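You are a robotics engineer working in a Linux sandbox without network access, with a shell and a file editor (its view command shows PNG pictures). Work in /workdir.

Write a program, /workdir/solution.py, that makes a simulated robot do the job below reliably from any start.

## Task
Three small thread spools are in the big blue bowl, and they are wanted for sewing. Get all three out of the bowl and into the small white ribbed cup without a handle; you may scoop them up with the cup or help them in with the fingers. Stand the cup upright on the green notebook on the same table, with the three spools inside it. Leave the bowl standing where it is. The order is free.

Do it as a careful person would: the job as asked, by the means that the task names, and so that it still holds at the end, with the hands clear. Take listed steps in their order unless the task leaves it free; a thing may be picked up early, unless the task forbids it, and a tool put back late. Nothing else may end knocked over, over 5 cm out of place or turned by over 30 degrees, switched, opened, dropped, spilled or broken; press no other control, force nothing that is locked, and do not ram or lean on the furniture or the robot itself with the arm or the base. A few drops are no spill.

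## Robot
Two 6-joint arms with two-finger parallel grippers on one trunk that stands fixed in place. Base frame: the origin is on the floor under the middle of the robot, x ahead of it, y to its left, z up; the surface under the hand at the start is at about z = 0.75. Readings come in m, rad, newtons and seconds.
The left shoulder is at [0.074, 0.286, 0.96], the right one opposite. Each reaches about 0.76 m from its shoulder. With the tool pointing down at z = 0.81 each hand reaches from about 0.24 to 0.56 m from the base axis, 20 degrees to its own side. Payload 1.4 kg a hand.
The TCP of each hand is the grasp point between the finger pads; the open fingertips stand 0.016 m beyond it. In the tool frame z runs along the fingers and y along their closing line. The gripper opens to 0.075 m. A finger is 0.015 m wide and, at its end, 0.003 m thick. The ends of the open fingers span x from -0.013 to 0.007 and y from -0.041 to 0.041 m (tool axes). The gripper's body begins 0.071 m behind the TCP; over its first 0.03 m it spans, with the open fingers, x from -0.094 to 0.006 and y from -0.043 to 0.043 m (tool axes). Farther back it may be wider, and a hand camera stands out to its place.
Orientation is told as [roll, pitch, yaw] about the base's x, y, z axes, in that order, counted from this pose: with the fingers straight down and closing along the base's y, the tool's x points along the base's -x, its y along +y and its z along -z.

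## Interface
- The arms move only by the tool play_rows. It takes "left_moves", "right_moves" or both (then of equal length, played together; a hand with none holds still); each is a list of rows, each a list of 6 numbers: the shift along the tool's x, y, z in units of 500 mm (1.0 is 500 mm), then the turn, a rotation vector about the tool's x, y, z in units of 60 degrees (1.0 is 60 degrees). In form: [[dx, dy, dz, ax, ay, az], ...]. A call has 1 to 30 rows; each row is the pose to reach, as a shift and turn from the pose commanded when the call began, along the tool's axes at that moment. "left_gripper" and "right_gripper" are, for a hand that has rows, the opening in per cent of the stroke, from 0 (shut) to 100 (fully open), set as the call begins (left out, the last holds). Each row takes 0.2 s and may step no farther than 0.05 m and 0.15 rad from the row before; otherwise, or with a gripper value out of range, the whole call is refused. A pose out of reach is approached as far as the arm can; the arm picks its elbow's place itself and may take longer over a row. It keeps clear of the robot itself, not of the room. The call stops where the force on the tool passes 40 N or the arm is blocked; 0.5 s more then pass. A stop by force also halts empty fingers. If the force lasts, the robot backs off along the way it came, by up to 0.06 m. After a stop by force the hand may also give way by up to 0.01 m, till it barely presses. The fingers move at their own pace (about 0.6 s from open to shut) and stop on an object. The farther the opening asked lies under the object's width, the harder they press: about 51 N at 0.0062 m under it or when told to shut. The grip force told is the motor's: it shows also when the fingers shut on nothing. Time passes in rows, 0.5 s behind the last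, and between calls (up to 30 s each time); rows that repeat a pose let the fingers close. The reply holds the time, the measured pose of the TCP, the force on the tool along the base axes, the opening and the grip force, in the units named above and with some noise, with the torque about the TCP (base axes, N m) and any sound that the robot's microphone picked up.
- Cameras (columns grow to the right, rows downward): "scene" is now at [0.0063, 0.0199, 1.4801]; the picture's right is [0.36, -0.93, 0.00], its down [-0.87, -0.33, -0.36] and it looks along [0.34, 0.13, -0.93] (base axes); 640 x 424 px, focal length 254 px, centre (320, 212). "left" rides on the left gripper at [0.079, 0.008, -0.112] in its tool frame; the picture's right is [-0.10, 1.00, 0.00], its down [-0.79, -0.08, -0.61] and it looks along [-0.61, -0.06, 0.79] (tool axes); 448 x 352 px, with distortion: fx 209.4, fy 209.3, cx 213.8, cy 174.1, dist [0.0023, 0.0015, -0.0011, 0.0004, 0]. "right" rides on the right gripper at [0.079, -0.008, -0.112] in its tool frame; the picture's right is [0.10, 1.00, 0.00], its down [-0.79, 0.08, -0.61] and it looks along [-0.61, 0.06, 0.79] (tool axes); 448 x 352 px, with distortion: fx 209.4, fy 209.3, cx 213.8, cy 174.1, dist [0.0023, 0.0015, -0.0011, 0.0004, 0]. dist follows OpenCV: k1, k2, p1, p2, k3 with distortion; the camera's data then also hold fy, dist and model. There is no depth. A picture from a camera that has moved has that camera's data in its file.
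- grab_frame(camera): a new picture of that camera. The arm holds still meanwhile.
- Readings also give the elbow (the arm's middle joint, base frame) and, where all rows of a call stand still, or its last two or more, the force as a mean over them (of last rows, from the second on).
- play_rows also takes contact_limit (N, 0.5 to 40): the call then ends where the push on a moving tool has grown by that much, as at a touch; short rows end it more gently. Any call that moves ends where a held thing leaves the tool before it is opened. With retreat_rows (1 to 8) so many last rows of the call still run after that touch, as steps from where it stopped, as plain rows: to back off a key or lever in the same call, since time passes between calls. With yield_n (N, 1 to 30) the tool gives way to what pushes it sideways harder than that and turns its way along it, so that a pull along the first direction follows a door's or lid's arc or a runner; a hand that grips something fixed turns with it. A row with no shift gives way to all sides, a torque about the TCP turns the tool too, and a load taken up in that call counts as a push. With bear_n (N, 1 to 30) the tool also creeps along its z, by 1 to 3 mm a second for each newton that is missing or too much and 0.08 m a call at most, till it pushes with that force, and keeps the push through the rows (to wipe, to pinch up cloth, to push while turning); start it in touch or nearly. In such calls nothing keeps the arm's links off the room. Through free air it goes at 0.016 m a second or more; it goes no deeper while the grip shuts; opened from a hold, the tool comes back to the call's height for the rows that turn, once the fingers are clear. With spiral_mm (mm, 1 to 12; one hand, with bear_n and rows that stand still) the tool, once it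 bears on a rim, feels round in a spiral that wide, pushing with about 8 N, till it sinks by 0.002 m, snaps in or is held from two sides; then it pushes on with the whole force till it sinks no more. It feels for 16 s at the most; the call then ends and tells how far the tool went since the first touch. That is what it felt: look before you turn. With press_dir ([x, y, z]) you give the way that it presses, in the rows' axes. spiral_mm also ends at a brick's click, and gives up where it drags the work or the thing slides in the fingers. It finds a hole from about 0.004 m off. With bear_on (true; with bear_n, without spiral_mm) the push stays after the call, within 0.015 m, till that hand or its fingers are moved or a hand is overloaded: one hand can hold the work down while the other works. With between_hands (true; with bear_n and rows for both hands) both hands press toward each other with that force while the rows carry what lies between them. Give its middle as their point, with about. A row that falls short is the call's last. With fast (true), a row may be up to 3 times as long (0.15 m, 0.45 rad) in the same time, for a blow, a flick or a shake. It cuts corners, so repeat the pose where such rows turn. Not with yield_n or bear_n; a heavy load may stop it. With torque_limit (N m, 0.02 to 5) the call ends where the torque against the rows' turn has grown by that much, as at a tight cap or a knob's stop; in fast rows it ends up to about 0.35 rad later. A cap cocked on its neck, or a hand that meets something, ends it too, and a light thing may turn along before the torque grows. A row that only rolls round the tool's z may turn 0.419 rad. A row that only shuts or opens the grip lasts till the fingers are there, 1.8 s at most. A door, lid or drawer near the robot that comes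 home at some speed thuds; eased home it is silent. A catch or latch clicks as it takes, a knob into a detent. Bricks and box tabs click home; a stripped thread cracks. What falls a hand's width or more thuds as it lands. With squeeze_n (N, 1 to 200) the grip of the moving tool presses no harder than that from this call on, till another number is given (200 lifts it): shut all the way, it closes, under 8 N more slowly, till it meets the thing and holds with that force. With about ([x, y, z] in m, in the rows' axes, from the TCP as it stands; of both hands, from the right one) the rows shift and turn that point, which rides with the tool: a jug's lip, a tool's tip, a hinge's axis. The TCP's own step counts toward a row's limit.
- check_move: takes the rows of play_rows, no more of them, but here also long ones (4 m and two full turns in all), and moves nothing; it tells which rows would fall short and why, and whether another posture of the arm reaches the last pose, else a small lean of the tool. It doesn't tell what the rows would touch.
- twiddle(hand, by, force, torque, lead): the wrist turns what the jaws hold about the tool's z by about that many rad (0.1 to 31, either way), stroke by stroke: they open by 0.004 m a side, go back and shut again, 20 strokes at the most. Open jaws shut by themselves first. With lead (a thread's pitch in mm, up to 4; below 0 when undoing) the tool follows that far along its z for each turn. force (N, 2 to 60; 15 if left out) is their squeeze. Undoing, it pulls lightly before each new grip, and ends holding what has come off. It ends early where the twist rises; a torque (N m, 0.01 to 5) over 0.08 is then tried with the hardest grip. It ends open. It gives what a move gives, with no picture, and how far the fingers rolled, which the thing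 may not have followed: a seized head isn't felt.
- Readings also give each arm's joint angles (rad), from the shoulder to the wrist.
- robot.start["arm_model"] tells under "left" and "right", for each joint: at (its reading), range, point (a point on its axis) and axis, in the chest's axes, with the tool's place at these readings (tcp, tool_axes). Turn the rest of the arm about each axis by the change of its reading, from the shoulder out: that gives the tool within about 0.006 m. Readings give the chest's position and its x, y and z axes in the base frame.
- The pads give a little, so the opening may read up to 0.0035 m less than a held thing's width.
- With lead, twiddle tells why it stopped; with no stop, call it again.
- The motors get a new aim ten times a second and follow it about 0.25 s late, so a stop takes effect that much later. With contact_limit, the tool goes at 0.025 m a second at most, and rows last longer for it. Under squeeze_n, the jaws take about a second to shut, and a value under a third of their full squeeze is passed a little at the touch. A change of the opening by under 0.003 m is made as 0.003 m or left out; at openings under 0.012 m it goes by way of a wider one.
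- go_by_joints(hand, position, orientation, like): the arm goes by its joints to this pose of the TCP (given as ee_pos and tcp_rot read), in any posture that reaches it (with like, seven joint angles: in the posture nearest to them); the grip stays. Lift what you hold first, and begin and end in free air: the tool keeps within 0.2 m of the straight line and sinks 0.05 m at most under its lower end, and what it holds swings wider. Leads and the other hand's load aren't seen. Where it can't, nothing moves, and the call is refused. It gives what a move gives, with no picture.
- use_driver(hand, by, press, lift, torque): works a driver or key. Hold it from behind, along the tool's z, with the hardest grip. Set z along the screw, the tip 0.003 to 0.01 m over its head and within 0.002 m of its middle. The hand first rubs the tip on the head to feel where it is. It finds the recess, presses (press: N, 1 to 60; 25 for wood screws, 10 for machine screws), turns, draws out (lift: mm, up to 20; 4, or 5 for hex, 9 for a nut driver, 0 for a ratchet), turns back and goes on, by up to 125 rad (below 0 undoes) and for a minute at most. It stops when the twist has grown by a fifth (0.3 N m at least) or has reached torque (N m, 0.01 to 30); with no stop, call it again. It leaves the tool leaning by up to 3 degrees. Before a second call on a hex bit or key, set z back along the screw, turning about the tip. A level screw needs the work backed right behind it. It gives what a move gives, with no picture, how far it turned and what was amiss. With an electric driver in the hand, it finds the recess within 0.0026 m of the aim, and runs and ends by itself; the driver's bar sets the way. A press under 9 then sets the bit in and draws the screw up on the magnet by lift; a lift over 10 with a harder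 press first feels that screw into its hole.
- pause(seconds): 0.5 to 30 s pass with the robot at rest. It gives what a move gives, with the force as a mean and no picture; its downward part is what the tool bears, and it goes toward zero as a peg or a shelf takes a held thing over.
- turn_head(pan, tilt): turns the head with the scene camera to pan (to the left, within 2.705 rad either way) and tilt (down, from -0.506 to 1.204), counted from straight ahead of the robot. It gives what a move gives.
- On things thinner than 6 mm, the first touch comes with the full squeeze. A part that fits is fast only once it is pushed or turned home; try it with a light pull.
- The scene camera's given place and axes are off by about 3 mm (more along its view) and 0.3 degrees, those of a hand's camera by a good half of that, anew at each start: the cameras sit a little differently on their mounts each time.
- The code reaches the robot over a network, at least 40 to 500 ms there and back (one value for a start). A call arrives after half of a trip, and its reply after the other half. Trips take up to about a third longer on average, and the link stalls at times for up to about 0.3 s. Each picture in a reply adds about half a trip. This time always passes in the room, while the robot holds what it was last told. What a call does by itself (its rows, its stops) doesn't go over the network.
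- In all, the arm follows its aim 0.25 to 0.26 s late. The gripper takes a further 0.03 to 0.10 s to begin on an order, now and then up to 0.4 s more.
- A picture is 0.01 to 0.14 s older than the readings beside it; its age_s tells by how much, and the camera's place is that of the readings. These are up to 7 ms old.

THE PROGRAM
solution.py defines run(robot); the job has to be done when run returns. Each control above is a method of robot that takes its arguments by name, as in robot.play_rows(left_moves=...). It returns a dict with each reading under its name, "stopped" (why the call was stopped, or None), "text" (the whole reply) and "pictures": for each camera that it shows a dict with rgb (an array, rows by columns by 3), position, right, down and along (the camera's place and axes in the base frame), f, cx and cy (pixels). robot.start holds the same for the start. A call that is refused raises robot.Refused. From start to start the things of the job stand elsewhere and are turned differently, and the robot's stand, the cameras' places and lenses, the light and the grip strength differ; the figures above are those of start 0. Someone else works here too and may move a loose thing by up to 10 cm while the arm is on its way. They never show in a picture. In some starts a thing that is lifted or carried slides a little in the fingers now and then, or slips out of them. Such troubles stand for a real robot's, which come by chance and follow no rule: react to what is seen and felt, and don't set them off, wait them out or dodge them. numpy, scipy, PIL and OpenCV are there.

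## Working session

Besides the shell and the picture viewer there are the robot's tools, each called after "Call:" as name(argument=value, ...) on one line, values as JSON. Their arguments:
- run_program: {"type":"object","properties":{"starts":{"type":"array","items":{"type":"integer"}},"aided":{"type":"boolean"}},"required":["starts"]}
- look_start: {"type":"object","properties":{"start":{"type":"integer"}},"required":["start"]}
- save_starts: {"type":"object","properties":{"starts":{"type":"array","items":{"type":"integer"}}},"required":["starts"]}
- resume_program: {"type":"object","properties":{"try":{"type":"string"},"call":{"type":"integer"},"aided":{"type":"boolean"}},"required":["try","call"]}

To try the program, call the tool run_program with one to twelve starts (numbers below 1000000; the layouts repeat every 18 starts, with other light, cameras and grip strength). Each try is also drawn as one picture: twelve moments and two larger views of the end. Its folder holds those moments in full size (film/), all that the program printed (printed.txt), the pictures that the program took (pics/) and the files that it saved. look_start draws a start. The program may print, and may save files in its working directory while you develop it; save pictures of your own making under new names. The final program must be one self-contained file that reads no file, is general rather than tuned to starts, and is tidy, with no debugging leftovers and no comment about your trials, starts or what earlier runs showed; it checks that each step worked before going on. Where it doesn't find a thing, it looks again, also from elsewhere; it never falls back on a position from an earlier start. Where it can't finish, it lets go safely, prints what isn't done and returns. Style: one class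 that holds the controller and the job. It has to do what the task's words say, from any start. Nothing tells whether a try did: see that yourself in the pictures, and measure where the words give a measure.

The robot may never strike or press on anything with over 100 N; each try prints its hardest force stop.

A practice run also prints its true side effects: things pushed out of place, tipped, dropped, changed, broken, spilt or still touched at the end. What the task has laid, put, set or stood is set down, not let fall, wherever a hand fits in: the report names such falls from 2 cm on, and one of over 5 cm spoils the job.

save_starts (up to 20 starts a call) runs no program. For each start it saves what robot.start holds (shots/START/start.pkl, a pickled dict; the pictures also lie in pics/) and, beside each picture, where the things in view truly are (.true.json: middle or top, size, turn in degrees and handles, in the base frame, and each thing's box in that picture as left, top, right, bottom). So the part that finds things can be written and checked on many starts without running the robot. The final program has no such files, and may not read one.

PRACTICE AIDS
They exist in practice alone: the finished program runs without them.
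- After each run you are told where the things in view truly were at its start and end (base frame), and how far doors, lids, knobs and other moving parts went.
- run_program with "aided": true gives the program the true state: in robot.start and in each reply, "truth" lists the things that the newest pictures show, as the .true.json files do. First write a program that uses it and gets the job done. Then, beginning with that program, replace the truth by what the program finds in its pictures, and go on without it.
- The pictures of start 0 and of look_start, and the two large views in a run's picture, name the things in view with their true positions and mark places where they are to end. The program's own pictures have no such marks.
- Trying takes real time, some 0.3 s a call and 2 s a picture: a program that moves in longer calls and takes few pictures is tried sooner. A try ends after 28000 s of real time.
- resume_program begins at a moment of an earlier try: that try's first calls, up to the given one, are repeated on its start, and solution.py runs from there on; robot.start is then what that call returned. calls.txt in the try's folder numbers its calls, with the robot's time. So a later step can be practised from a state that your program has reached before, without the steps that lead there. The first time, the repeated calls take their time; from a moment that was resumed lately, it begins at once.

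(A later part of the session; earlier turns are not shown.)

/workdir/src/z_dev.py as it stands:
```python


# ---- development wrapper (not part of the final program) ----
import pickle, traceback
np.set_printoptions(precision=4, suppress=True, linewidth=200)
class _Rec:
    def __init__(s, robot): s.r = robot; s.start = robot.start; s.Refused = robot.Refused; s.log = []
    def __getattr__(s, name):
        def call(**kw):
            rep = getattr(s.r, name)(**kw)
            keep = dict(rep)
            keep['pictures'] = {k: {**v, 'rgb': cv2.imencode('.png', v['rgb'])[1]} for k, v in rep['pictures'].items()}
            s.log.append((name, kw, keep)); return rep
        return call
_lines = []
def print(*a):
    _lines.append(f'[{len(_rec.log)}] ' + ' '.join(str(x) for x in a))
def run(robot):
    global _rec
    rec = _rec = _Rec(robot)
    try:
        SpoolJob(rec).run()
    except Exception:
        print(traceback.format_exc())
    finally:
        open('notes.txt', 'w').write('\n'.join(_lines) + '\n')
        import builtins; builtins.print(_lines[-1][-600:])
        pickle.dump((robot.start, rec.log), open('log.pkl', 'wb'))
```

```bash
cd /workdir && ls && cat build.sh && cat src/a_head.py && cat src/b_motion.py
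```

```text
build.sh
devlib.py
e1.py
e2.py
ev.py
jl.py
job.py
kin.py
mont.py
ov.py
per0.py
pics
pics.py
replay.py
runs
shots
show.py
solution.py
src
start0
t_held.py
t_spools.py
t_survey.py
tab.py
tl.py
#!/bin/bash
cd /workdir; cat src/[a-y]_*.py > job.py
if [ "$1" = final ]; then cp job.py solution.py; else cat job.py src/z_dev.py > solution.py; fi
"""Move three thread spools from the blue bowl into the white cup and stand the cup on the notebook.

The head camera maps the table. The empty cup is pinched by its wall and stood close to the bowl,
the spools are set into it one by one, and the filled cup is carried low over the table to the
notebook. Every fine move is measured in the hand camera against the rim of the bowl or the cup,
which also tells how far the hand truly is from where the motors read it.

Lengths are in metres and angles in radians, in the base frame unless a name says otherwise.
"""
import itertools

import cv2
import numpy as np
from scipy.spatial.transform import Rotation

HANDS = ("left", "right")
UP = np.array([0.0, 0.0, 1.0])
TOOL_DOWN = np.diag([-1.0, 1.0, -1.0])
STROKE = 0.075
PINCH_OPENING = 0.018
PICK_OPENING = 0.041
RELEASE_OPENING = 0.035
FRICTION = np.array([2.5, 10.0, 8.0, 8.0, 4.0, 4.0]) / 1000    # how far each joint trails its command
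FINGERTIP = np.array([0.001, 0.0, 0.016])       # between the ends of the fingers, tool frame
CAMERA_POINT = np.array([0.085, 0.0, -0.12])    # middle of the hand camera's housing, tool frame

TABLE_Z = 0.75
NOTEBOOK_SIZE = np.array([0.155, 0.21])
NOTEBOOK_Z = TABLE_Z + 0.013
# Outer radius and height of the rim, inner radius at the floor, and height of the floor.
VESSELS = {
    "bowl": {"radius": 0.075, "foot": 0.061, "height": 0.063, "inner": 0.059, "floor": 0.004, "wall": 0.004},
    "cup": {"radius": 0.045, "foot": 0.042, "height": 0.046, "inner": 0.038, "floor": 0.0075, "wall": 0.007},
}
CUP, BOWL = VESSELS["cup"], VESSELS["bowl"]
SPOOL_COUNT = 3
LYING = np.pi / 2
SPOOL_RADIUS = 0.014
SPOOL_HALF = 0.0215
THREAD_RADIUS = 0.0123
HOLE_RADIUS = 0.0029
# Points on a spool, as rows of place along its axis, radius and angle from its front. The edges are
# the hole, the near end, both ends of the thread, the far end and, last, the thread's two sides.
SPOOL_SIDES = 14
SPOOL_EDGES = np.hstack([np.broadcast_arrays(*part) for part in (
    (SPOOL_HALF, HOLE_RADIUS, np.arange(8) * np.pi / 4 + 0.39),
    (0.0208, SPOOL_RADIUS, np.pi + np.linspace(-1.6, 1.6, 12)),
    (0.0173, SPOOL_RADIUS, np.linspace(-1.3, 1.3, 10)),
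    (-0.0146, THREAD_RADIUS, np.linspace(-1.2, 1.2, 9)),
    (-0.021, SPOOL_RADIUS, np.linspace(-1.3, 1.3, 9)),
    (np.tile(np.linspace(-0.012, 0.01, 7), 2), THREAD_RADIUS, np.repeat([1.48, -1.48], 7)))])
SPOOL_FACE = np.hstack([np.broadcast_arrays(SPOOL_HALF, radius, np.arange(count) * 2 * np.pi / count)
                        for radius, count in ((0.001, 4), (0.0065, 8), (0.0105, 8))])

TABLE_CELL = 0.004                              # the table map: cell size, corner and cells in x, y
TABLE_CORNER = np.array([0.16, -0.8])
TABLE_CELLS = (200, 400)


def turn(vector):
    """The rotation matrix of a rotation vector."""
    return cv2.Rodrigues(np.asarray(vector, float))[0]


def turn_vector(matrix):
    """The rotation vector of a rotation matrix."""
    return Rotation.from_matrix(matrix).as_rotvec()


def norm(vectors):
    return np.linalg.norm(vectors, axis=-1)


def unit(vectors):
    return vectors / (norm(vectors)[..., None] + 1e-12)


def turn_between(source, goal):
    """The smallest rotation that takes one unit vector to another."""
    axis = np.cross(source, goal)
    return turn(unit(axis) * np.arctan2(norm(axis), source @ goal))


def heading(angle):
    """Level unit vectors at these angles from the base's x."""
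    return np.stack([np.cos(angle), np.sin(angle), np.zeros_like(angle, float)], -1)


def bearing(vector):
    return np.arctan2(vector[..., 1], vector[..., 0])


def wrap(angle):
    return (angle + np.pi) % (2 * np.pi) - np.pi


def at_height(point, z):
    return np.array([point[0], point[1], z])


def tool_axes(yaw, tilt):
    """Tool axes with the jaws closing level and the fingers leaning by tilt from down toward yaw."""
    return turn(yaw * UP) @ turn([0.0, -tilt, 0.0]) @ TOOL_DOWN


def subdivide(start, poses, step, angle):
    """The poses, with more between them so that none is over a step or an angle from the one before."""
    path = [start]
    for position, axes in poses:
        last, last_axes = path[-1]
        swing = turn_vector(axes @ last_axes.T)
        count = int(max(1, np.ceil(norm(position - last) / step), np.ceil(norm(swing) / angle)))
        path += [(last + (position - last) * k / count, turn(swing * k / count) @ last_axes)
                 for k in range(1, count + 1)]
    return path[1:]


def ring(radius, count):
    """Points and tangents of a level circle about the origin."""
    spokes = heading(np.arange(count) * 2 * np.pi / count)
    return radius * spokes, np.cross(UP, spokes)


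def lattice(centre, span, step, rises=(0.0,)):
    """Points in a disc about centre, repeated at each of the rises."""
    ticks = np.arange(-round(span / step), round(span / step) + 1) * step
    offsets = np.stack(np.meshgrid(ticks, ticks, rises), -1).reshape(-1, 3)
    return centre + offsets[norm(offsets[:, :2]) <= span + 1e-9]


def peaks(points, scores, apart, count):
    """Indices of the best scoring points that keep a distance from each other."""
    scores, found = np.array(scores, float), []
    while len(found) < count and np.isfinite(scores).any():
        found.append(int(np.argmax(scores)))
        scores[norm(points - points[found[-1]]) < apart] = -np.inf
    return found


def blur(image, sigma):
    return cv2.GaussianBlur(np.ascontiguousarray(image), (0, 0), sigma)


def project(view, points):
    """Pixel coordinates of points."""
    local = (np.asarray(points) - view["origin"]) @ view["axes"]
    return local[..., :2] / np.maximum(local[..., 2:], 1e-3) * view["focal"] + view["centre"]


def project_edges(view, points, tangents):
    """Pixels of edge points and their normals, which point out of a circle seen from above."""
    pixels = project(view, points)
    along = project(view, points + 1e-4 * tangents) - pixels
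    return pixels, unit(np.stack([-along[..., 1], along[..., 0]], -1))


def sample(image, pixels):
    """Interpolated values of a float image, NaN outside it."""
    flat = np.clip(pixels, -9, 9999).reshape(-1, 2).astype(np.float32)
    padded = np.vstack([flat, np.zeros((-len(flat) % 1024, 2), np.float32)]).reshape(-1, 1024, 2)
    values = cv2.remap(image, padded, None, cv2.INTER_LINEAR, borderValue=(np.nan,) * 4)
    return values.reshape((-1,) + image.shape[2:])[:len(flat)].reshape(pixels.shape[:-1] + image.shape[2:])


def fit_outline(view, image, outline, guess, spread, windows=(6, 4, 2.5, 2.5), faint=2.0):
    """Fit the parameters of outline(parameters) -> (points, tangents) to the edges of an image.

    In a grey image an edge has to get darker along its normal; in a colour image any change counts.
    The parameters are held to the guess within spread. Returns them, and for each point of the
    outline whether it lies on an edge.
    """
    guess, spread = np.array(guess, float), np.array(spread, float)
    fitted = guess.copy()
    for window in windows:
        pixels, normals = project_edges(view, *outline(fitted))
        steps = np.arange(-window, window + 0.01, 0.25)
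        probes = pixels[:, None] + steps[:, None] * normals[:, None]
        half = 0.75 * normals[:, None]
        drop = np.nan_to_num(sample(image, probes - half) - sample(image, probes + half)) / 1.5
        if image.ndim == 3:
            drop = norm(drop) / np.sqrt(3)
        rows = np.arange(len(pixels))
        best = np.argmax(drop * (1 - 0.5 * (steps / window) ** 2), axis=1)
        for _ in range(3):
            near = np.clip(best[:, None] + [-1, 0, 1], 0, len(steps) - 1)
            best = near[rows, np.argmax(drop[rows[:, None], near], axis=1)]
        strength, edges = drop[rows, best], probes[rows, best]
        found = (strength > faint) & (best > 0) & (best < len(steps) - 1)

        def misses(parameters):
            return np.sum((project(view, outline(parameters)[0]) - edges) * normals, axis=1)

        for _ in range(3):
            miss = misses(fitted)
            slope = np.column_stack([misses(fitted + d) - miss for d in 1e-5 * np.eye(len(guess))]) / 1e-5
            weight = found * np.clip(strength / (4 * faint), 0, 1) / (1 + (4 * miss / window) ** 2) ** 2
            stiffness = slope.T @ (weight[:, None] * slope) + np.diag(spread ** -2)
            pull = slope.T @ (weight * miss) + (fitted - guess) / spread ** 2
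            fitted = fitted - np.linalg.solve(stiffness, pull)
    return fitted, found & (np.abs(misses(fitted)) < 1.0)


class SpoolJob:
    """The controller of both arms, what they have seen of the table, and the job's steps.

    A pose is a pair of the TCP's position and the tool's axes. A spool is a pair of its centre and
    its axis. A vessel is known by the centre of its rim.
    """

    def __init__(self, robot):
        self.robot = robot
        self.readings = dict(robot.start)
        self.chains = {hand: self.read_chain(hand) for hand in HANDS}
        self.shift = {hand: np.zeros(3) for hand in HANDS}      # true less read position
        self.lean = {hand: np.eye(3) for hand in HANDS}         # turns read axes into true ones
        self.cameras = {}                                       # each hand camera's place in the tool frame
        self.mounts = {hand: [] for hand in HANDS}              # measured errors of the camera's place
        self.aim = {hand: self.read_pose(hand) for hand in HANDS}
        self.parked = {hand: False for hand in HANDS}
        self.rims = {"bowl": None, "cup": None}
        self.notebook = None                                    # centre and angle of the short side
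        self.table = None                                       # maps: inside the edge, free of things
        self.packed = []                                        # spools in the cup, from its rim's centre

    # ------------------------------------------------------------------ the arms' geometry

    def read_chain(self, hand):
        model = self.readings["arm_model"][hand]
        chest = np.array(self.readings["chest position"])
        real = [i for i, (low, high) in enumerate(model["range"]) if high > low]
        chain = {key: np.array(model[key], float)[real] for key in ("at", "range", "point", "axis")}
        chain["real"] = real
        chain["point"] += chest
        chain["tcp"] = chest + model["tcp"]
        chain["tool"] = Rotation.from_matrix(np.transpose(model["tool_axes"])).as_matrix()
        return chain

    def forward(self, hand, joints):
        """The pose at these joint angles, and its Jacobian."""
        chain = self.chains[hand]
        axes, origin, hinges, points = np.eye(3), np.zeros(3), [], []
        for axis, point, angle in zip(chain["axis"], chain["point"], joints - chain["at"]):
            hinges.append(axes @ axis)
            points.append(axes @ point + origin)
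            axes = axes @ turn(axis * angle)
            origin = points[-1] - axes @ point
        position = axes @ chain["tcp"] + origin
        jacobian = np.hstack([np.cross(hinges, position - np.array(points)), hinges]).T
        return position, axes @ chain["tool"], jacobian

    def solve(self, hand, pose, joints, margin=0.02):
        """The joint angles near these that come closest to a pose, and whether they reach it."""
        low, high = (self.chains[hand]["range"] + [margin, -margin]).T
        low[2] = 0.35 + 2 * margin
        scale = np.array([1.0, 1.0, 1.0, 0.2, 0.2, 0.2])
        for _ in range(20):
            position, axes, jacobian = self.forward(hand, joints)
            error = scale * np.r_[pose[0] - position, cv2.Rodrigues(pose[1] @ axes.T)[0].ravel()]
            if norm(error) < 5e-5:
                break
            jacobian = scale[:, None] * jacobian
            step = jacobian.T @ np.linalg.solve(jacobian @ jacobian.T + 1e-4 * np.eye(6), error)
            joints = np.clip(joints + step / max(1.0, np.abs(step).max() / 0.5), low, high)
        return joints, norm(error) < 1e-3

    def reaches(self, hand, position, axes):
        """Whether the arm gets to a pose with its elbow bent and its joints off their ends."""
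        swing = self.azimuth(hand, position) * self.chains[hand]["axis"][0, 2]
        return self.solve(hand, (position, axes), np.array([swing, 0.7, 1.6, 0.6, np.pi / 2, 0.0]), 0.12)[1]

    def shoulder(self, hand):
        return self.chains[hand]["point"][0]

    def azimuth(self, hand, point):
        return bearing(point - self.shoulder(hand))

    def distance(self, hand, point):
        return norm((point - self.shoulder(hand))[..., :2])

    def easy_tilt(self, hand, point, least=0.2):
        """How far the fingers lean outward to work at a point without stretching the arm."""
        return float(np.clip((self.distance(hand, point) - 0.425) / 0.255, least, 0.85))

    # ------------------------------------------------------------------ moving

    def read_pose(self, hand):
        axes = Rotation.from_euler("xyz", self.readings[f"{hand}_tcp_rot"]).as_matrix() @ TOOL_DOWN
        return np.array(self.readings[f"{hand}_ee_pos"]), axes

    def pose(self, hand):
        """The best estimate of the tool's true pose."""
        position, axes = self.read_pose(hand)
        return position + self.shift[hand], self.lean[hand] @ axes

    def width(self, hand):
        return self.readings[f"{hand}_gripper_width"]

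    def play(self, hand, aims, opening=None):
        """Command the hand through these poses. Returns whether it got through without a stop."""
        aims = subdivide(self.aim[hand], aims, 0.049, 0.145)
        for first in range(0, len(aims), 30):
            batch, (start, start_axes) = aims[first:first + 30], self.aim[hand]
            rows = [np.r_[(position - start) @ start_axes / 0.5,
                          turn_vector(start_axes.T @ axes) / (np.pi / 3)].tolist()
                    for position, axes in batch]
            order = {f"{hand}_moves": rows}
            if opening is not None:
                order[f"{hand}_gripper"] = float(np.clip(100 * opening / STROKE, 0, 100))
            self.readings.update(self.robot.play_rows(**order))
            self.parked[hand] = False
            self.aim[hand] = batch[-1]
            if self.readings["stopped"]:
                print(f"The {hand} hand was stopped: {self.readings['stopped']}")
                self.aim[hand] = self.read_pose(hand)
                return False
        return True

    def move(self, hand, poses, step=0.03, opening=None):
        """Go through these true poses in rows of a step's length.

        Each joint is told to go as much farther as its friction holds it back. That lead is
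        bounded, which also bounds the push on whatever the hand meets.
        """
        measured = np.array(self.readings[f"{hand}_joint angles"])[self.chains[hand]["real"]]
        joints = self.solve(hand, self.read_pose(hand), measured)[0]
        lead, aims = self.solve(hand, self.aim[hand], joints)[0] - joints, []
        for position, axes in subdivide(self.pose(hand), poses, step, 4 * max(step, 0.015)):
            goal = self.solve(hand, (position - self.shift[hand], self.lean[hand].T @ axes), joints)[0]
            way = np.sign(goal - joints) * (np.abs(goal - joints) > 0.0012)
            lead = np.where(way != 0, way * np.clip(way * lead, FRICTION, 2.5 * FRICTION),
                            np.clip(lead, -FRICTION, FRICTION))
            joints = np.where(way != 0, goal, joints)
            aims.append(self.forward(hand, joints + lead)[:2])
        return self.play(hand, aims, opening)

    def settle(self, hand, position, axes, within=0.001, tries=3):
        """Go slowly to a pose close by and work off the error. Returns what is left of the way."""
        for _ in range(tries):
            arrived = self.move(hand, [(position, axes)], 0.012)
            error = position - self.pose(hand)[0]
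            if not arrived or (norm(error[:2]) < within and abs(error[2]) < 1.5 * within):
                break
        return error

    def rise(self, hand, height, step=0.018):
        position, axes = self.pose(hand)
        return self.move(hand, [(position + height * UP, axes)], step)

    def grip(self, hand, opening):
        """Set the jaws' opening and return the width that they come to."""
        self.move(hand, [self.pose(hand)] * 3, opening=opening)
        return self.width(hand)

    def travel(self, hand, position, axes, opening=None):
        """Take the empty hand to a pose over the top of what stands on the table."""
        other = HANDS[1 - HANDS.index(hand)]
        self.park(other)
        return self.move(hand, self.arch(hand, position, axes), 0.04, opening)

    def arch(self, hand, position, axes):
        """Poses that lead up, round the shoulder and down again to a pose."""
        start, start_axes = self.pose(hand)
        far = norm((position - start)[:2]) > 0.2
        height = TABLE_Z + (0.2 if far else 0.105)
        ends = [self.drawn_in(hand, at_height(end, max(end[2], height)), end_axes)
                for end, end_axes in ((start, start_axes), (position, axes))]
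        if start[2] >= height - 0.01:
            ends[0] = start
        yaws = [self.azimuth(hand, end) + wrap(bearing(a[:, 1]) - np.pi / 2 - self.azimuth(hand, end))
                for end, a in zip(ends, (start_axes, axes))]
        first, last = (turn(-yaw * UP) @ a for yaw, a in zip(yaws, (start_axes, axes)))
        poses = [(at_height(start, max(start[2], TABLE_Z + 0.095)), start_axes)]
        for part in np.linspace(0, 1, 4 if far else 3):
            upright = turn(part * turn_vector(last @ first.T)) @ first
            between = turn((yaws[0] + part * (yaws[1] - yaws[0])) * UP) @ upright
            poses.append((self.drawn_in(hand, ends[0] + part * (ends[1] - ends[0]), between), between))
        poses.append((position, axes))
        return [pose for pose, before in zip(poses, [(start, start_axes)] + poses)
                if norm(pose[0] - before[0]) > 0.004 or not np.allclose(pose[1], before[1], atol=0.02)] or poses[-1:]

    def drawn_in(self, hand, position, axes):
        """The position, drawn toward the shoulder as far as is needed to reach it."""
        inward = -heading(self.azimuth(hand, position))
        for back in np.arange(0, 0.16, 0.015):
            if self.reaches(hand, position + back * inward, axes):
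                return position + back * inward
        return position

    def park(self, hand):
        """Swing the empty hand out of the head camera's view and of the other arm's way."""
        if not self.parked[hand]:
            yaw = np.sign(self.shoulder(hand)[1]) * 0.95
            position = at_height(self.shoulder(hand) + 0.27 * heading(yaw), TABLE_Z + 0.24)
            self.parked[hand] = self.move(hand, self.arch(hand, position, tool_axes(yaw, 0.0)), 0.045)
```

```bash
cd /workdir && cat src/c_vision.py
```

```text
    # ------------------------------------------------------------------ cameras

    def make_view(self, picture):
        """A pinhole view from a picture, placed where its camera is read to be."""
        focal = np.array([picture["f"], picture.get("fy", picture["f"])], float)
        centre = np.array([picture["cx"], picture["cy"]], float)
        rgb = np.ascontiguousarray(picture["rgb"])
        if picture.get("dist") is not None:
            matrix = np.array([[focal[0], 0, centre[0]], [0, focal[1], centre[1]], [0, 0, 1]])
            maps = cv2.initUndistortRectifyMap(matrix, np.array(picture["dist"], float), None, matrix,
                                               rgb.shape[1::-1], cv2.CV_32FC1)
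            rgb = cv2.remap(rgb, *maps, cv2.INTER_CUBIC, borderMode=cv2.BORDER_REPLICATE)
        axes = np.column_stack([picture["right"], picture["down"], picture["along"]])
        return {"origin": np.array(picture["position"], float), "axes": Rotation.from_matrix(axes).as_matrix(),
                "focal": focal, "centre": centre, "rgb": blur(rgb.astype(np.float32), 0.7)}

    def head_view(self):
        return self.make_view(self.robot.grab_frame(camera="scene")["pictures"]["scene"])

    def hand_view(self, hand, picture=None):
        """A view of the hand's camera, placed by the best estimate of the tool's pose."""
        view = self.make_view(picture or self.robot.grab_frame(camera=hand)["pictures"][hand])
        if hand not in self.cameras:
            position, axes = self.read_pose(hand)
            self.cameras[hand] = {"origin": (view["origin"] - position) @ axes, "axes": axes.T @ view["axes"]}
        if self.width(hand) > 0.04:
            self.measure_mount(hand, {**view, **self.cameras[hand]})
        self.place_view(hand, view)
        return view

    def place_view(self, hand, view):
        (position, axes), camera = self.pose(hand), self.cameras[hand]
        error = np.median(self.mounts[hand], axis=0) if self.mounts[hand] else 0.0
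        view["origin"], view["axes"] = position + axes @ (camera["origin"] - error), axes @ camera["axes"]

    def measure_mount(self, hand, view):
        """Find the open fingertips in a view in the tool frame, to learn where the camera truly sits."""
        half, rise = self.width(hand) / 2, np.linspace(0.002, 0.018, 12)
        points, tangents = [], []
        for side in (1, -1):
            outer = np.column_stack([0.0056 + 0 * rise, side * (half + 0.0029 + 0.185 * rise), 0.016 - rise])
            inner = np.column_stack([-0.0044 - 0.87 * rise, side * (half + 0 * rise), 0.016 - rise])
            points += [outer, inner, [[0.0056, side * (half + 0.0015), 0.016]] * 3]
            tangents += [side * np.gradient(outer, axis=0), -side * np.gradient(inner, axis=0), [[0, 1, 0]] * 3]
        points, tangents = np.vstack(points), unit(np.vstack(tangents))
        error, on_edge = fit_outline(view, view["rgb"].max(axis=2), lambda x: (points + x, tangents),
                                     np.zeros(3), [0.003] * 3, (8, 5, 3, 2.5))
        if on_edge.mean() > 0.85:
            self.mounts[hand].append(error)

    # ------------------------------------------------------------------ finding the bowl and the cup

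    def silhouette(self, view, kind, centres, count, axes=np.eye(3)):
        """The outline of a vessel: its rim, but its foot wherever the outer wall faces the camera."""
        vessel = VESSELS[kind]
        spokes, tangents = (vectors @ axes.T for vectors in ring(1.0, count))
        rim = centres[..., None, :] + vessel["radius"] * spokes
        down = (vessel["foot"] - vessel["radius"]) * spokes - vessel["height"] * axes[:, 2]
        facing = np.sum((view["origin"] - rim) * np.cross(down, tangents), axis=-1) > 0
        return rim + facing[..., None] * down, tangents

    def blueness(self, view):
        """An image in which both vessels stand out from the table and the notebook at any exposure."""
        red, green, blue = np.moveaxis(view["rgb"], -1, 0)
        return blue - 0.7 * np.maximum(red, green)

    def rim_scores(self, view, kind, centres):
        """How well a vessel's outline would fit at each centre."""
        image = blur(self.blueness(view), 1.3)
        slope = np.dstack([cv2.Sobel(image, -1, 1, 0, scale=0.125), cv2.Sobel(image, -1, 0, 1, scale=0.125)])
        slope /= norm(slope)[..., None] + 2.0
        pixels, normals = project_edges(view, *self.silhouette(view, kind, centres, 36))
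        fall = -np.nan_to_num(np.sum(sample(slope, pixels) * normals, axis=-1))
        return np.mean(np.maximum(fall, 0) ** 3, axis=1)

    def has_colour(self, view, kind, rim):
        """Whether the inside of a vessel at this place is light blue for the bowl, white for the cup."""
        colours = sample(view["rgb"], project(view, lattice(rim, 0.92 * VESSELS[kind]["radius"], 0.004)))
        colours = colours[np.isfinite(colours[:, 0])]
        if len(colours) < 30:
            return False
        red, green, blue = colours.T
        if kind == "bowl":
            return np.mean((blue > 1.06 * red) & (green > 0.98 * red) & (green > 0.65 * blue)) > 0.25
        return np.mean((blue > 0.72 * red) & (blue < 1.15 * red) & (green < 1.12 * red) & (red > 110)) > 0.3

    def find_rim(self, view, kind, centres, spread, least=0.45):
        """The centre and the axis of the vessel's rim, sought about these centres, or None."""

        def outline(x):
            return self.silhouette(view, kind, x[:3], 120, turn([x[3], x[4], 0.0]))

        best, best_support = None, least
        scores = self.rim_scores(view, kind, centres)
        for index in peaks(centres, scores, 0.012, 5):
            if scores[index] < 0.7 * scores.max():
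                break
            x, on_edge = fit_outline(view, self.blueness(view), outline, np.r_[centres[index], 0, 0], spread)
            if on_edge.mean() > best_support + 0.04 * (best is not None) and self.has_colour(view, kind, x[:3]):
                best, best_support = (x[:3], turn([x[3], x[4], 0.0]) @ UP), on_edge.mean()
        return best

    def anchor(self, hand, view, kind, span=0.025):
        """Find a standing vessel in the hand's view and correct the hand's pose and the view by it.

        If the vessel is not where it was, its place is corrected instead. Returns whether it was seen.
        """
        spread, known = [0.02, 0.02, 0.02, 0.05, 0.05], self.rims[kind]
        found = self.find_rim(view, kind, lattice(known, span, 0.003, np.arange(-2, 3) * 0.006), spread)
        if found is None:
            found = self.find_rim(view, kind, lattice(known, 0.13, 0.004, (-0.008, 0, 0.008)), spread, 0.55)
        if found is None or found[1][2] < np.cos(0.2) or abs(found[0][2] - known[2]) > 0.035:
            return False
        level, position = turn_between(found[1], UP), self.pose(hand)[0]
        error = known - (position + level @ (found[0] - position))
        if norm(error[:2]) > 0.015:
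            self.rims[kind] = known - at_height(error, 0.0)
            error[:2] = 0.0
        self.lean[hand] = level @ self.lean[hand]
        self.shift[hand] = self.shift[hand] + error
        self.place_view(hand, view)
        return True

    # ------------------------------------------------------------------ mapping the table

    def table_points(self, z):
        cells = np.stack(np.meshgrid(*map(np.arange, TABLE_CELLS), indexing="ij"), -1)
        return np.dstack([TABLE_CORNER + TABLE_CELL * cells, np.full(TABLE_CELLS, z)])

    def top_view(self, view, z):
        """The red, green and blue of the table map's cells at a height."""
        return np.moveaxis(np.nan_to_num(sample(view["rgb"], project(view, self.table_points(z)))), -1, 0)

    def largest_patch(self, mask, trim):
        mask = cv2.morphologyEx(mask.astype(np.uint8), cv2.MORPH_OPEN, np.ones((trim, trim), np.uint8))
        count, labels, stats, _ = cv2.connectedComponentsWithStats(mask)
        return labels == 1 + np.argmax(stats[1:, cv2.CC_STAT_AREA]) if count > 1 else mask > 0

    def map_table(self, view):
        """Measure, for each cell, how far it lies inside the table's edge and from things on it."""
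        red, green, blue = self.top_view(view, TABLE_Z)
        orange = (red > 1.45 * blue) & (red >= 0.98 * green)
        glare = (red > 235) & (green > 235)
        if (orange | glare).sum() < 5000:
            return False
        top = self.largest_patch((orange | glare) & (red > 0.75 * np.percentile(red, 85)), 5)
        hull = cv2.convexHull(cv2.findNonZero(top.astype(np.uint8)))
        inside = cv2.fillConvexPoly(np.zeros(TABLE_CELLS, np.uint8), hull, 1)
        things = ~((orange & (red > 0.45 * np.median(red[top]))) | glare)
        things &= cv2.erode(inside, np.ones((7, 7), np.uint8)) > 0
        self.table = {"inside": TABLE_CELL * cv2.distanceTransform(inside, cv2.DIST_L2, 5), "things": things}
        return True

    def on_map(self, field, points):
        """A table map's values at these points."""
        cells = (points[..., :2] - TABLE_CORNER) / TABLE_CELL
        return np.nan_to_num(sample(field, cells[..., ::-1]))

    def find_notebook(self, view):
        """The centre and the short side's angle of the green notebook, or None."""
        red, green, blue = self.top_view(view, NOTEBOOK_Z)
        cover = self.largest_patch((green > 1.1 * red) & (green > 1.1 * blue) & (green > 70), 3)
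        if cover.sum() * TABLE_CELL ** 2 < 0.45 * NOTEBOOK_SIZE.prod():
            return None
        points = self.table_points(NOTEBOOK_Z)[cover][:, :2].astype(np.float32)
        centre, size, angle = cv2.minAreaRect(points)
        if np.abs(np.sort(size) - NOTEBOOK_SIZE).max() > 0.025:
            return None
        return at_height(centre, NOTEBOOK_Z), np.radians(angle) + np.pi / 2 * (size[0] > size[1])

    def notebook_margin(self, points):
        """How far points lie inside the notebook's edge; negative outside."""
        centre, angle = self.notebook
        beyond = np.abs((points - centre) @ turn(angle * UP))[..., :2] - NOTEBOOK_SIZE / 2
        return -norm(np.maximum(beyond, 0)) - np.minimum(beyond.max(axis=-1), 0)

    def find_vessel(self, view, kind):
        """The rim's centre of a vessel anywhere on the near part of the table, or None."""
        centres = self.table_points(TABLE_Z)[self.table["inside"] > 0.015]
        centres = centres[(centres[:, 0] < 0.78) & (np.abs(centres[:, 1]) < 0.62)]
        centres[:, 2] += VESSELS[kind]["height"] + (NOTEBOOK_Z - TABLE_Z) * (self.notebook_margin(centres) > 0)
        if kind == "cup":
            centres = centres[norm((centres - self.rims["bowl"])[:, :2]) > 0.1]
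        found = self.find_rim(view, kind, centres, [0.01, 0.01, 1e-4, 1e-4, 1e-4], 0.35)
        return None if found is None else found[0]

    def survey(self):
        """Clear the view and map the table, the notebook, the bowl and the cup."""
        for hand in HANDS:
            self.park(hand)
        for pan, tilt in ((0.0, 1.05), (-0.35, 1.15), (0.35, 1.15), (0.0, 0.85)):
            if norm(np.subtract(self.readings["head pan, tilt"], (pan, tilt))) > 0.02:
                self.readings.update(self.robot.turn_head(pan=pan, tilt=tilt))
            view = self.head_view()
            notebook = self.find_notebook(view) if self.map_table(view) else None
            if notebook is None:
                continue
            self.notebook = notebook
            for kind in ("bowl", "cup"):
                rim = self.find_vessel(view, kind)
                if rim is None:
                    break
                self.rims[kind] = rim
            else:
                return view
        raise RuntimeError("the notebook, the bowl and the cup were not all found")

    # ------------------------------------------------------------------ finding spools

    def spool_points(self, view, centres, axes, along, radius, angle):
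        """Points on spools, given along the axis toward the camera and round it from the front.

        Returns them with their tangents round the axis, and the axes turned toward the camera.
        """
        sight = view["origin"] - centres
        axes = axes * np.where(np.sum(axes * sight, axis=-1) < 0, -1, 1)[..., None]
        side = unit(np.cross(axes, sight))
        frames = np.stack([np.cross(side, axes), side, axes], -2)
        spokes = heading(angle)
        points = centres[..., None, :] + (radius[:, None] * spokes + along[:, None] * UP) @ frames
        return points, np.cross(UP, spokes) @ frames, axes

    def spool_outline(self, view, centres, axes):
        """The edges of spools: the near end, the hole in it, the thread and the far end."""
        points, tangents, axes = self.spool_points(view, centres, axes, *SPOOL_EDGES)
        tangents[..., -SPOOL_SIDES:, :] = axes[..., None, :]
        return points, tangents

    def edge_field(self, view):
        """For each pixel: the doubled direction of a sharp edge there, the brightness, and 1 while it is unclaimed."""
        detail = view["rgb"] - blur(view["rgb"], 3.0)
        across, down = (cv2.Sobel(detail, -1, *order, scale=0.125) for order in ((1, 0), (0, 1)))
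        xx, xy, yy = (blur(np.mean(product, axis=2), 0.6) for product in (across ** 2, across * down, down ** 2))
        total = xx + yy + float(__import__('os').environ.get('EPS',6))
        return np.dstack([(xx - yy) / total, 2 * xy / total, view["rgb"].mean(axis=2), np.ones_like(total)])

    def spool_scores(self, view, field, centres, axes, kind=None):
        """How well the edges, and a dark hole in the near end, bear out a spool at each pose."""
        points, tangents = self.spool_outline(view, centres, axes)
        pixels, normals = project_edges(view, points, tangents)
        values = np.nan_to_num(sample(field, pixels))
        agreement = (values[..., 0] * (normals[..., 0] ** 2 - normals[..., 1] ** 2)
                     + values[..., 1] * 2 * normals[..., 0] * normals[..., 1])
        facing = np.abs(np.sum(unit(view["origin"] - centres) * axes, axis=-1))
        along, radius, angle = SPOOL_EDGES
        aside = (SPOOL_HALF - along) * (np.sqrt(1 - facing ** 2) / (facing + 1e-6))[..., None]
        shown = (along > 0.017) | (np.hypot(radius * np.cos(angle) + aside, radius * np.sin(angle)) > 0.016)
        shown &= values[..., 3] > 0.5
        shown[..., :8] &= facing[..., None] > 0.25
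        if kind is not None:
            rim, sight = self.rims[kind], view["origin"] - points
            crossing = points + sight * np.maximum((rim[2] - points[..., 2:]) / sight[..., 2:], 0)
            shown &= (norm((crossing - rim)[..., :2]) < VESSELS[kind]["radius"] - 0.005) | (points[..., 2] > rim[2])
        edges = np.sum(agreement * shown, axis=-1) / np.sqrt(len(along) * np.maximum(shown.sum(axis=-1), 25))
        face = np.nan_to_num(sample(field, project(view, self.spool_points(view, centres, axes, *SPOOL_FACE)[0])))
        flange = np.sort(face[..., 4:, 2], axis=-1)
        hole = face[..., 0, 3] * (flange[..., 2] - face[..., :4, 2].mean(axis=-1)) / (flange[..., -2] + 20)
        return edges + np.clip(2 * hole, -0.03, 0.2) * np.clip(4 * facing - 1.5, 0, 1)

    def fit_spool(self, view, spool, spread, swing):
        """Refine a spool's pose, within a spread of its centre and a swing of its axis."""
        centre, axis = spool

        def outline(x):
            return self.spool_outline(view, x[:3], turn(x[3:]) @ axis)

        x = fit_outline(view, view["rgb"], outline, np.r_[centre, 0, 0, 0], np.r_[spread, swing], (3, 2, 2), 2.5)[0]
        return x[:3], turn(x[3:]) @ axis

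    def spool_height(self, axis):
        """How high the centre of a spool with this axis is over what it rests on."""
        return SPOOL_HALF * np.abs(axis[..., 2]) + SPOOL_RADIUS * norm(axis[..., :2])

    def resting_poses(self, floor, span, leans):
        """Centres and axes of spools that rest within a span of a point on a floor, leaning by these angles."""
        centres, axes = [], []
        for lean in leans:
            headings = np.arange(0, np.pi * (1 if lean == LYING else 2), 0.22 / max(np.sin(lean), 0.03))
            for axis in np.sin(lean) * heading(headings) + np.cos(lean) * UP:
                centres.append(lattice(floor + self.spool_height(axis) * UP, span, 0.002 if lean else 0.001))
                axes.append(np.tile(axis, (len(centres[-1]), 1)))
        return np.vstack(centres), np.vstack(axes)

    def best_spools(self, view, centres, axes, count, kind=None, least=0.45):
        """Up to count spools, apart from each other, that the view shows at some of these poses."""
        field, spools = self.edge_field(view), []
        while len(spools) < count and len(centres):
            scores = np.concatenate([self.spool_scores(view, field, centres[i:i + 3000], axes[i:i + 3000], kind)
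                                     for i in range(0, len(centres), 3000)])
            scores -= 0.12 * (np.abs(axes[:, 2] - 0.5) < 0.49)
            best = np.argmax(scores)
            upright = axes[best, 2] == 1
            spool = self.fit_spool(view, (centres[best], axes[best]), [0.002, 0.002, 1e-4 if upright else 0.001],
                                   [1e-4 if upright else 0.1] * 3)
            self.last_score = max(self.spool_scores(view, field, *spool, kind), scores[best])
            if max(self.spool_scores(view, field, *spool, kind), scores[best]) < least:
                break
            spools.append(spool)
            self.scores = getattr(self, "scores", []) + [self.last_score]
            hull = cv2.convexHull(np.round(project(view, self.spool_outline(view, *spool)[0])).astype(np.int32))
            claimed = cv2.fillConvexPoly(np.zeros(field.shape[:2], np.uint8), hull, 1)
            field[cv2.dilate(claimed, np.ones((3, 3), np.uint8)) > 0, 3] = 0
            cores = centres[:, None] + np.array([-0.012, 0, 0.012])[:, None] * axes[:, None]
            left = (self.spool_gap(cores, spool).min(axis=1) > 0.007) & (scores > 0.12)
            centres, axes = centres[left], axes[left]
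        return spools

    def spools_in(self, view, kind):
        """The spools in a vessel."""
        vessel = VESSELS[kind]
        floor = self.rims[kind] + (vessel["floor"] - vessel["height"]) * UP
        leans = (0, LYING) if kind == "bowl" else (0, 0.35, 0.7, 1.05, LYING)
        centres, axes = self.resting_poses(floor, vessel["inner"] - 0.008, leans)
        inside = norm((centres - SPOOL_HALF * axes - floor)[:, :2]) < vessel["inner"] - 0.006
        return self.best_spools(view, centres[inside], axes[inside], SPOOL_COUNT, kind)

    def spool_again(self, view, spool, kind=None, span=0.005):
        """A resting spool found anew close to where it was, or None."""
        centres = lattice(spool[0], span, 0.001)
        found = self.best_spools(view, centres, np.tile(spool[1], (len(centres), 1)), 1, kind, 0.35)
        return found[0] if found else None

    def held_spool(self, hand, view, held):
        """The spool between the fingers in the tool frame, allowing that it has slid down or swung."""
        position, axes = self.pose(hand)
        pivot = position + axes @ self.over_finger(0.4, 0.012)
        slides, swings = (grid.ravel() for grid in np.meshgrid(np.arange(-4, 21) * 0.001, np.arange(-12, 13) * 0.05))
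        turns = Rotation.from_rotvec(swings[:, None] * axes[:, 1])
        centres = pivot + turns.apply(position + axes @ held[0] - pivot) - slides[:, None] * UP
        lines = turns.apply(axes @ held[1])
        scores = self.spool_scores(view, self.edge_field(view), centres, lines) - 8 * np.abs(slides) - 0.4 * np.abs(swings)
        best = np.argmax(scores)
        self.last_score = scores[best], slides[best], swings[best]
        if scores[best] < 0.3 or (abs(slides[best]) < 0.0025 and abs(swings[best]) < 0.06):
            return held
        return (centres[best] - position) @ axes, lines[best] @ axes
```

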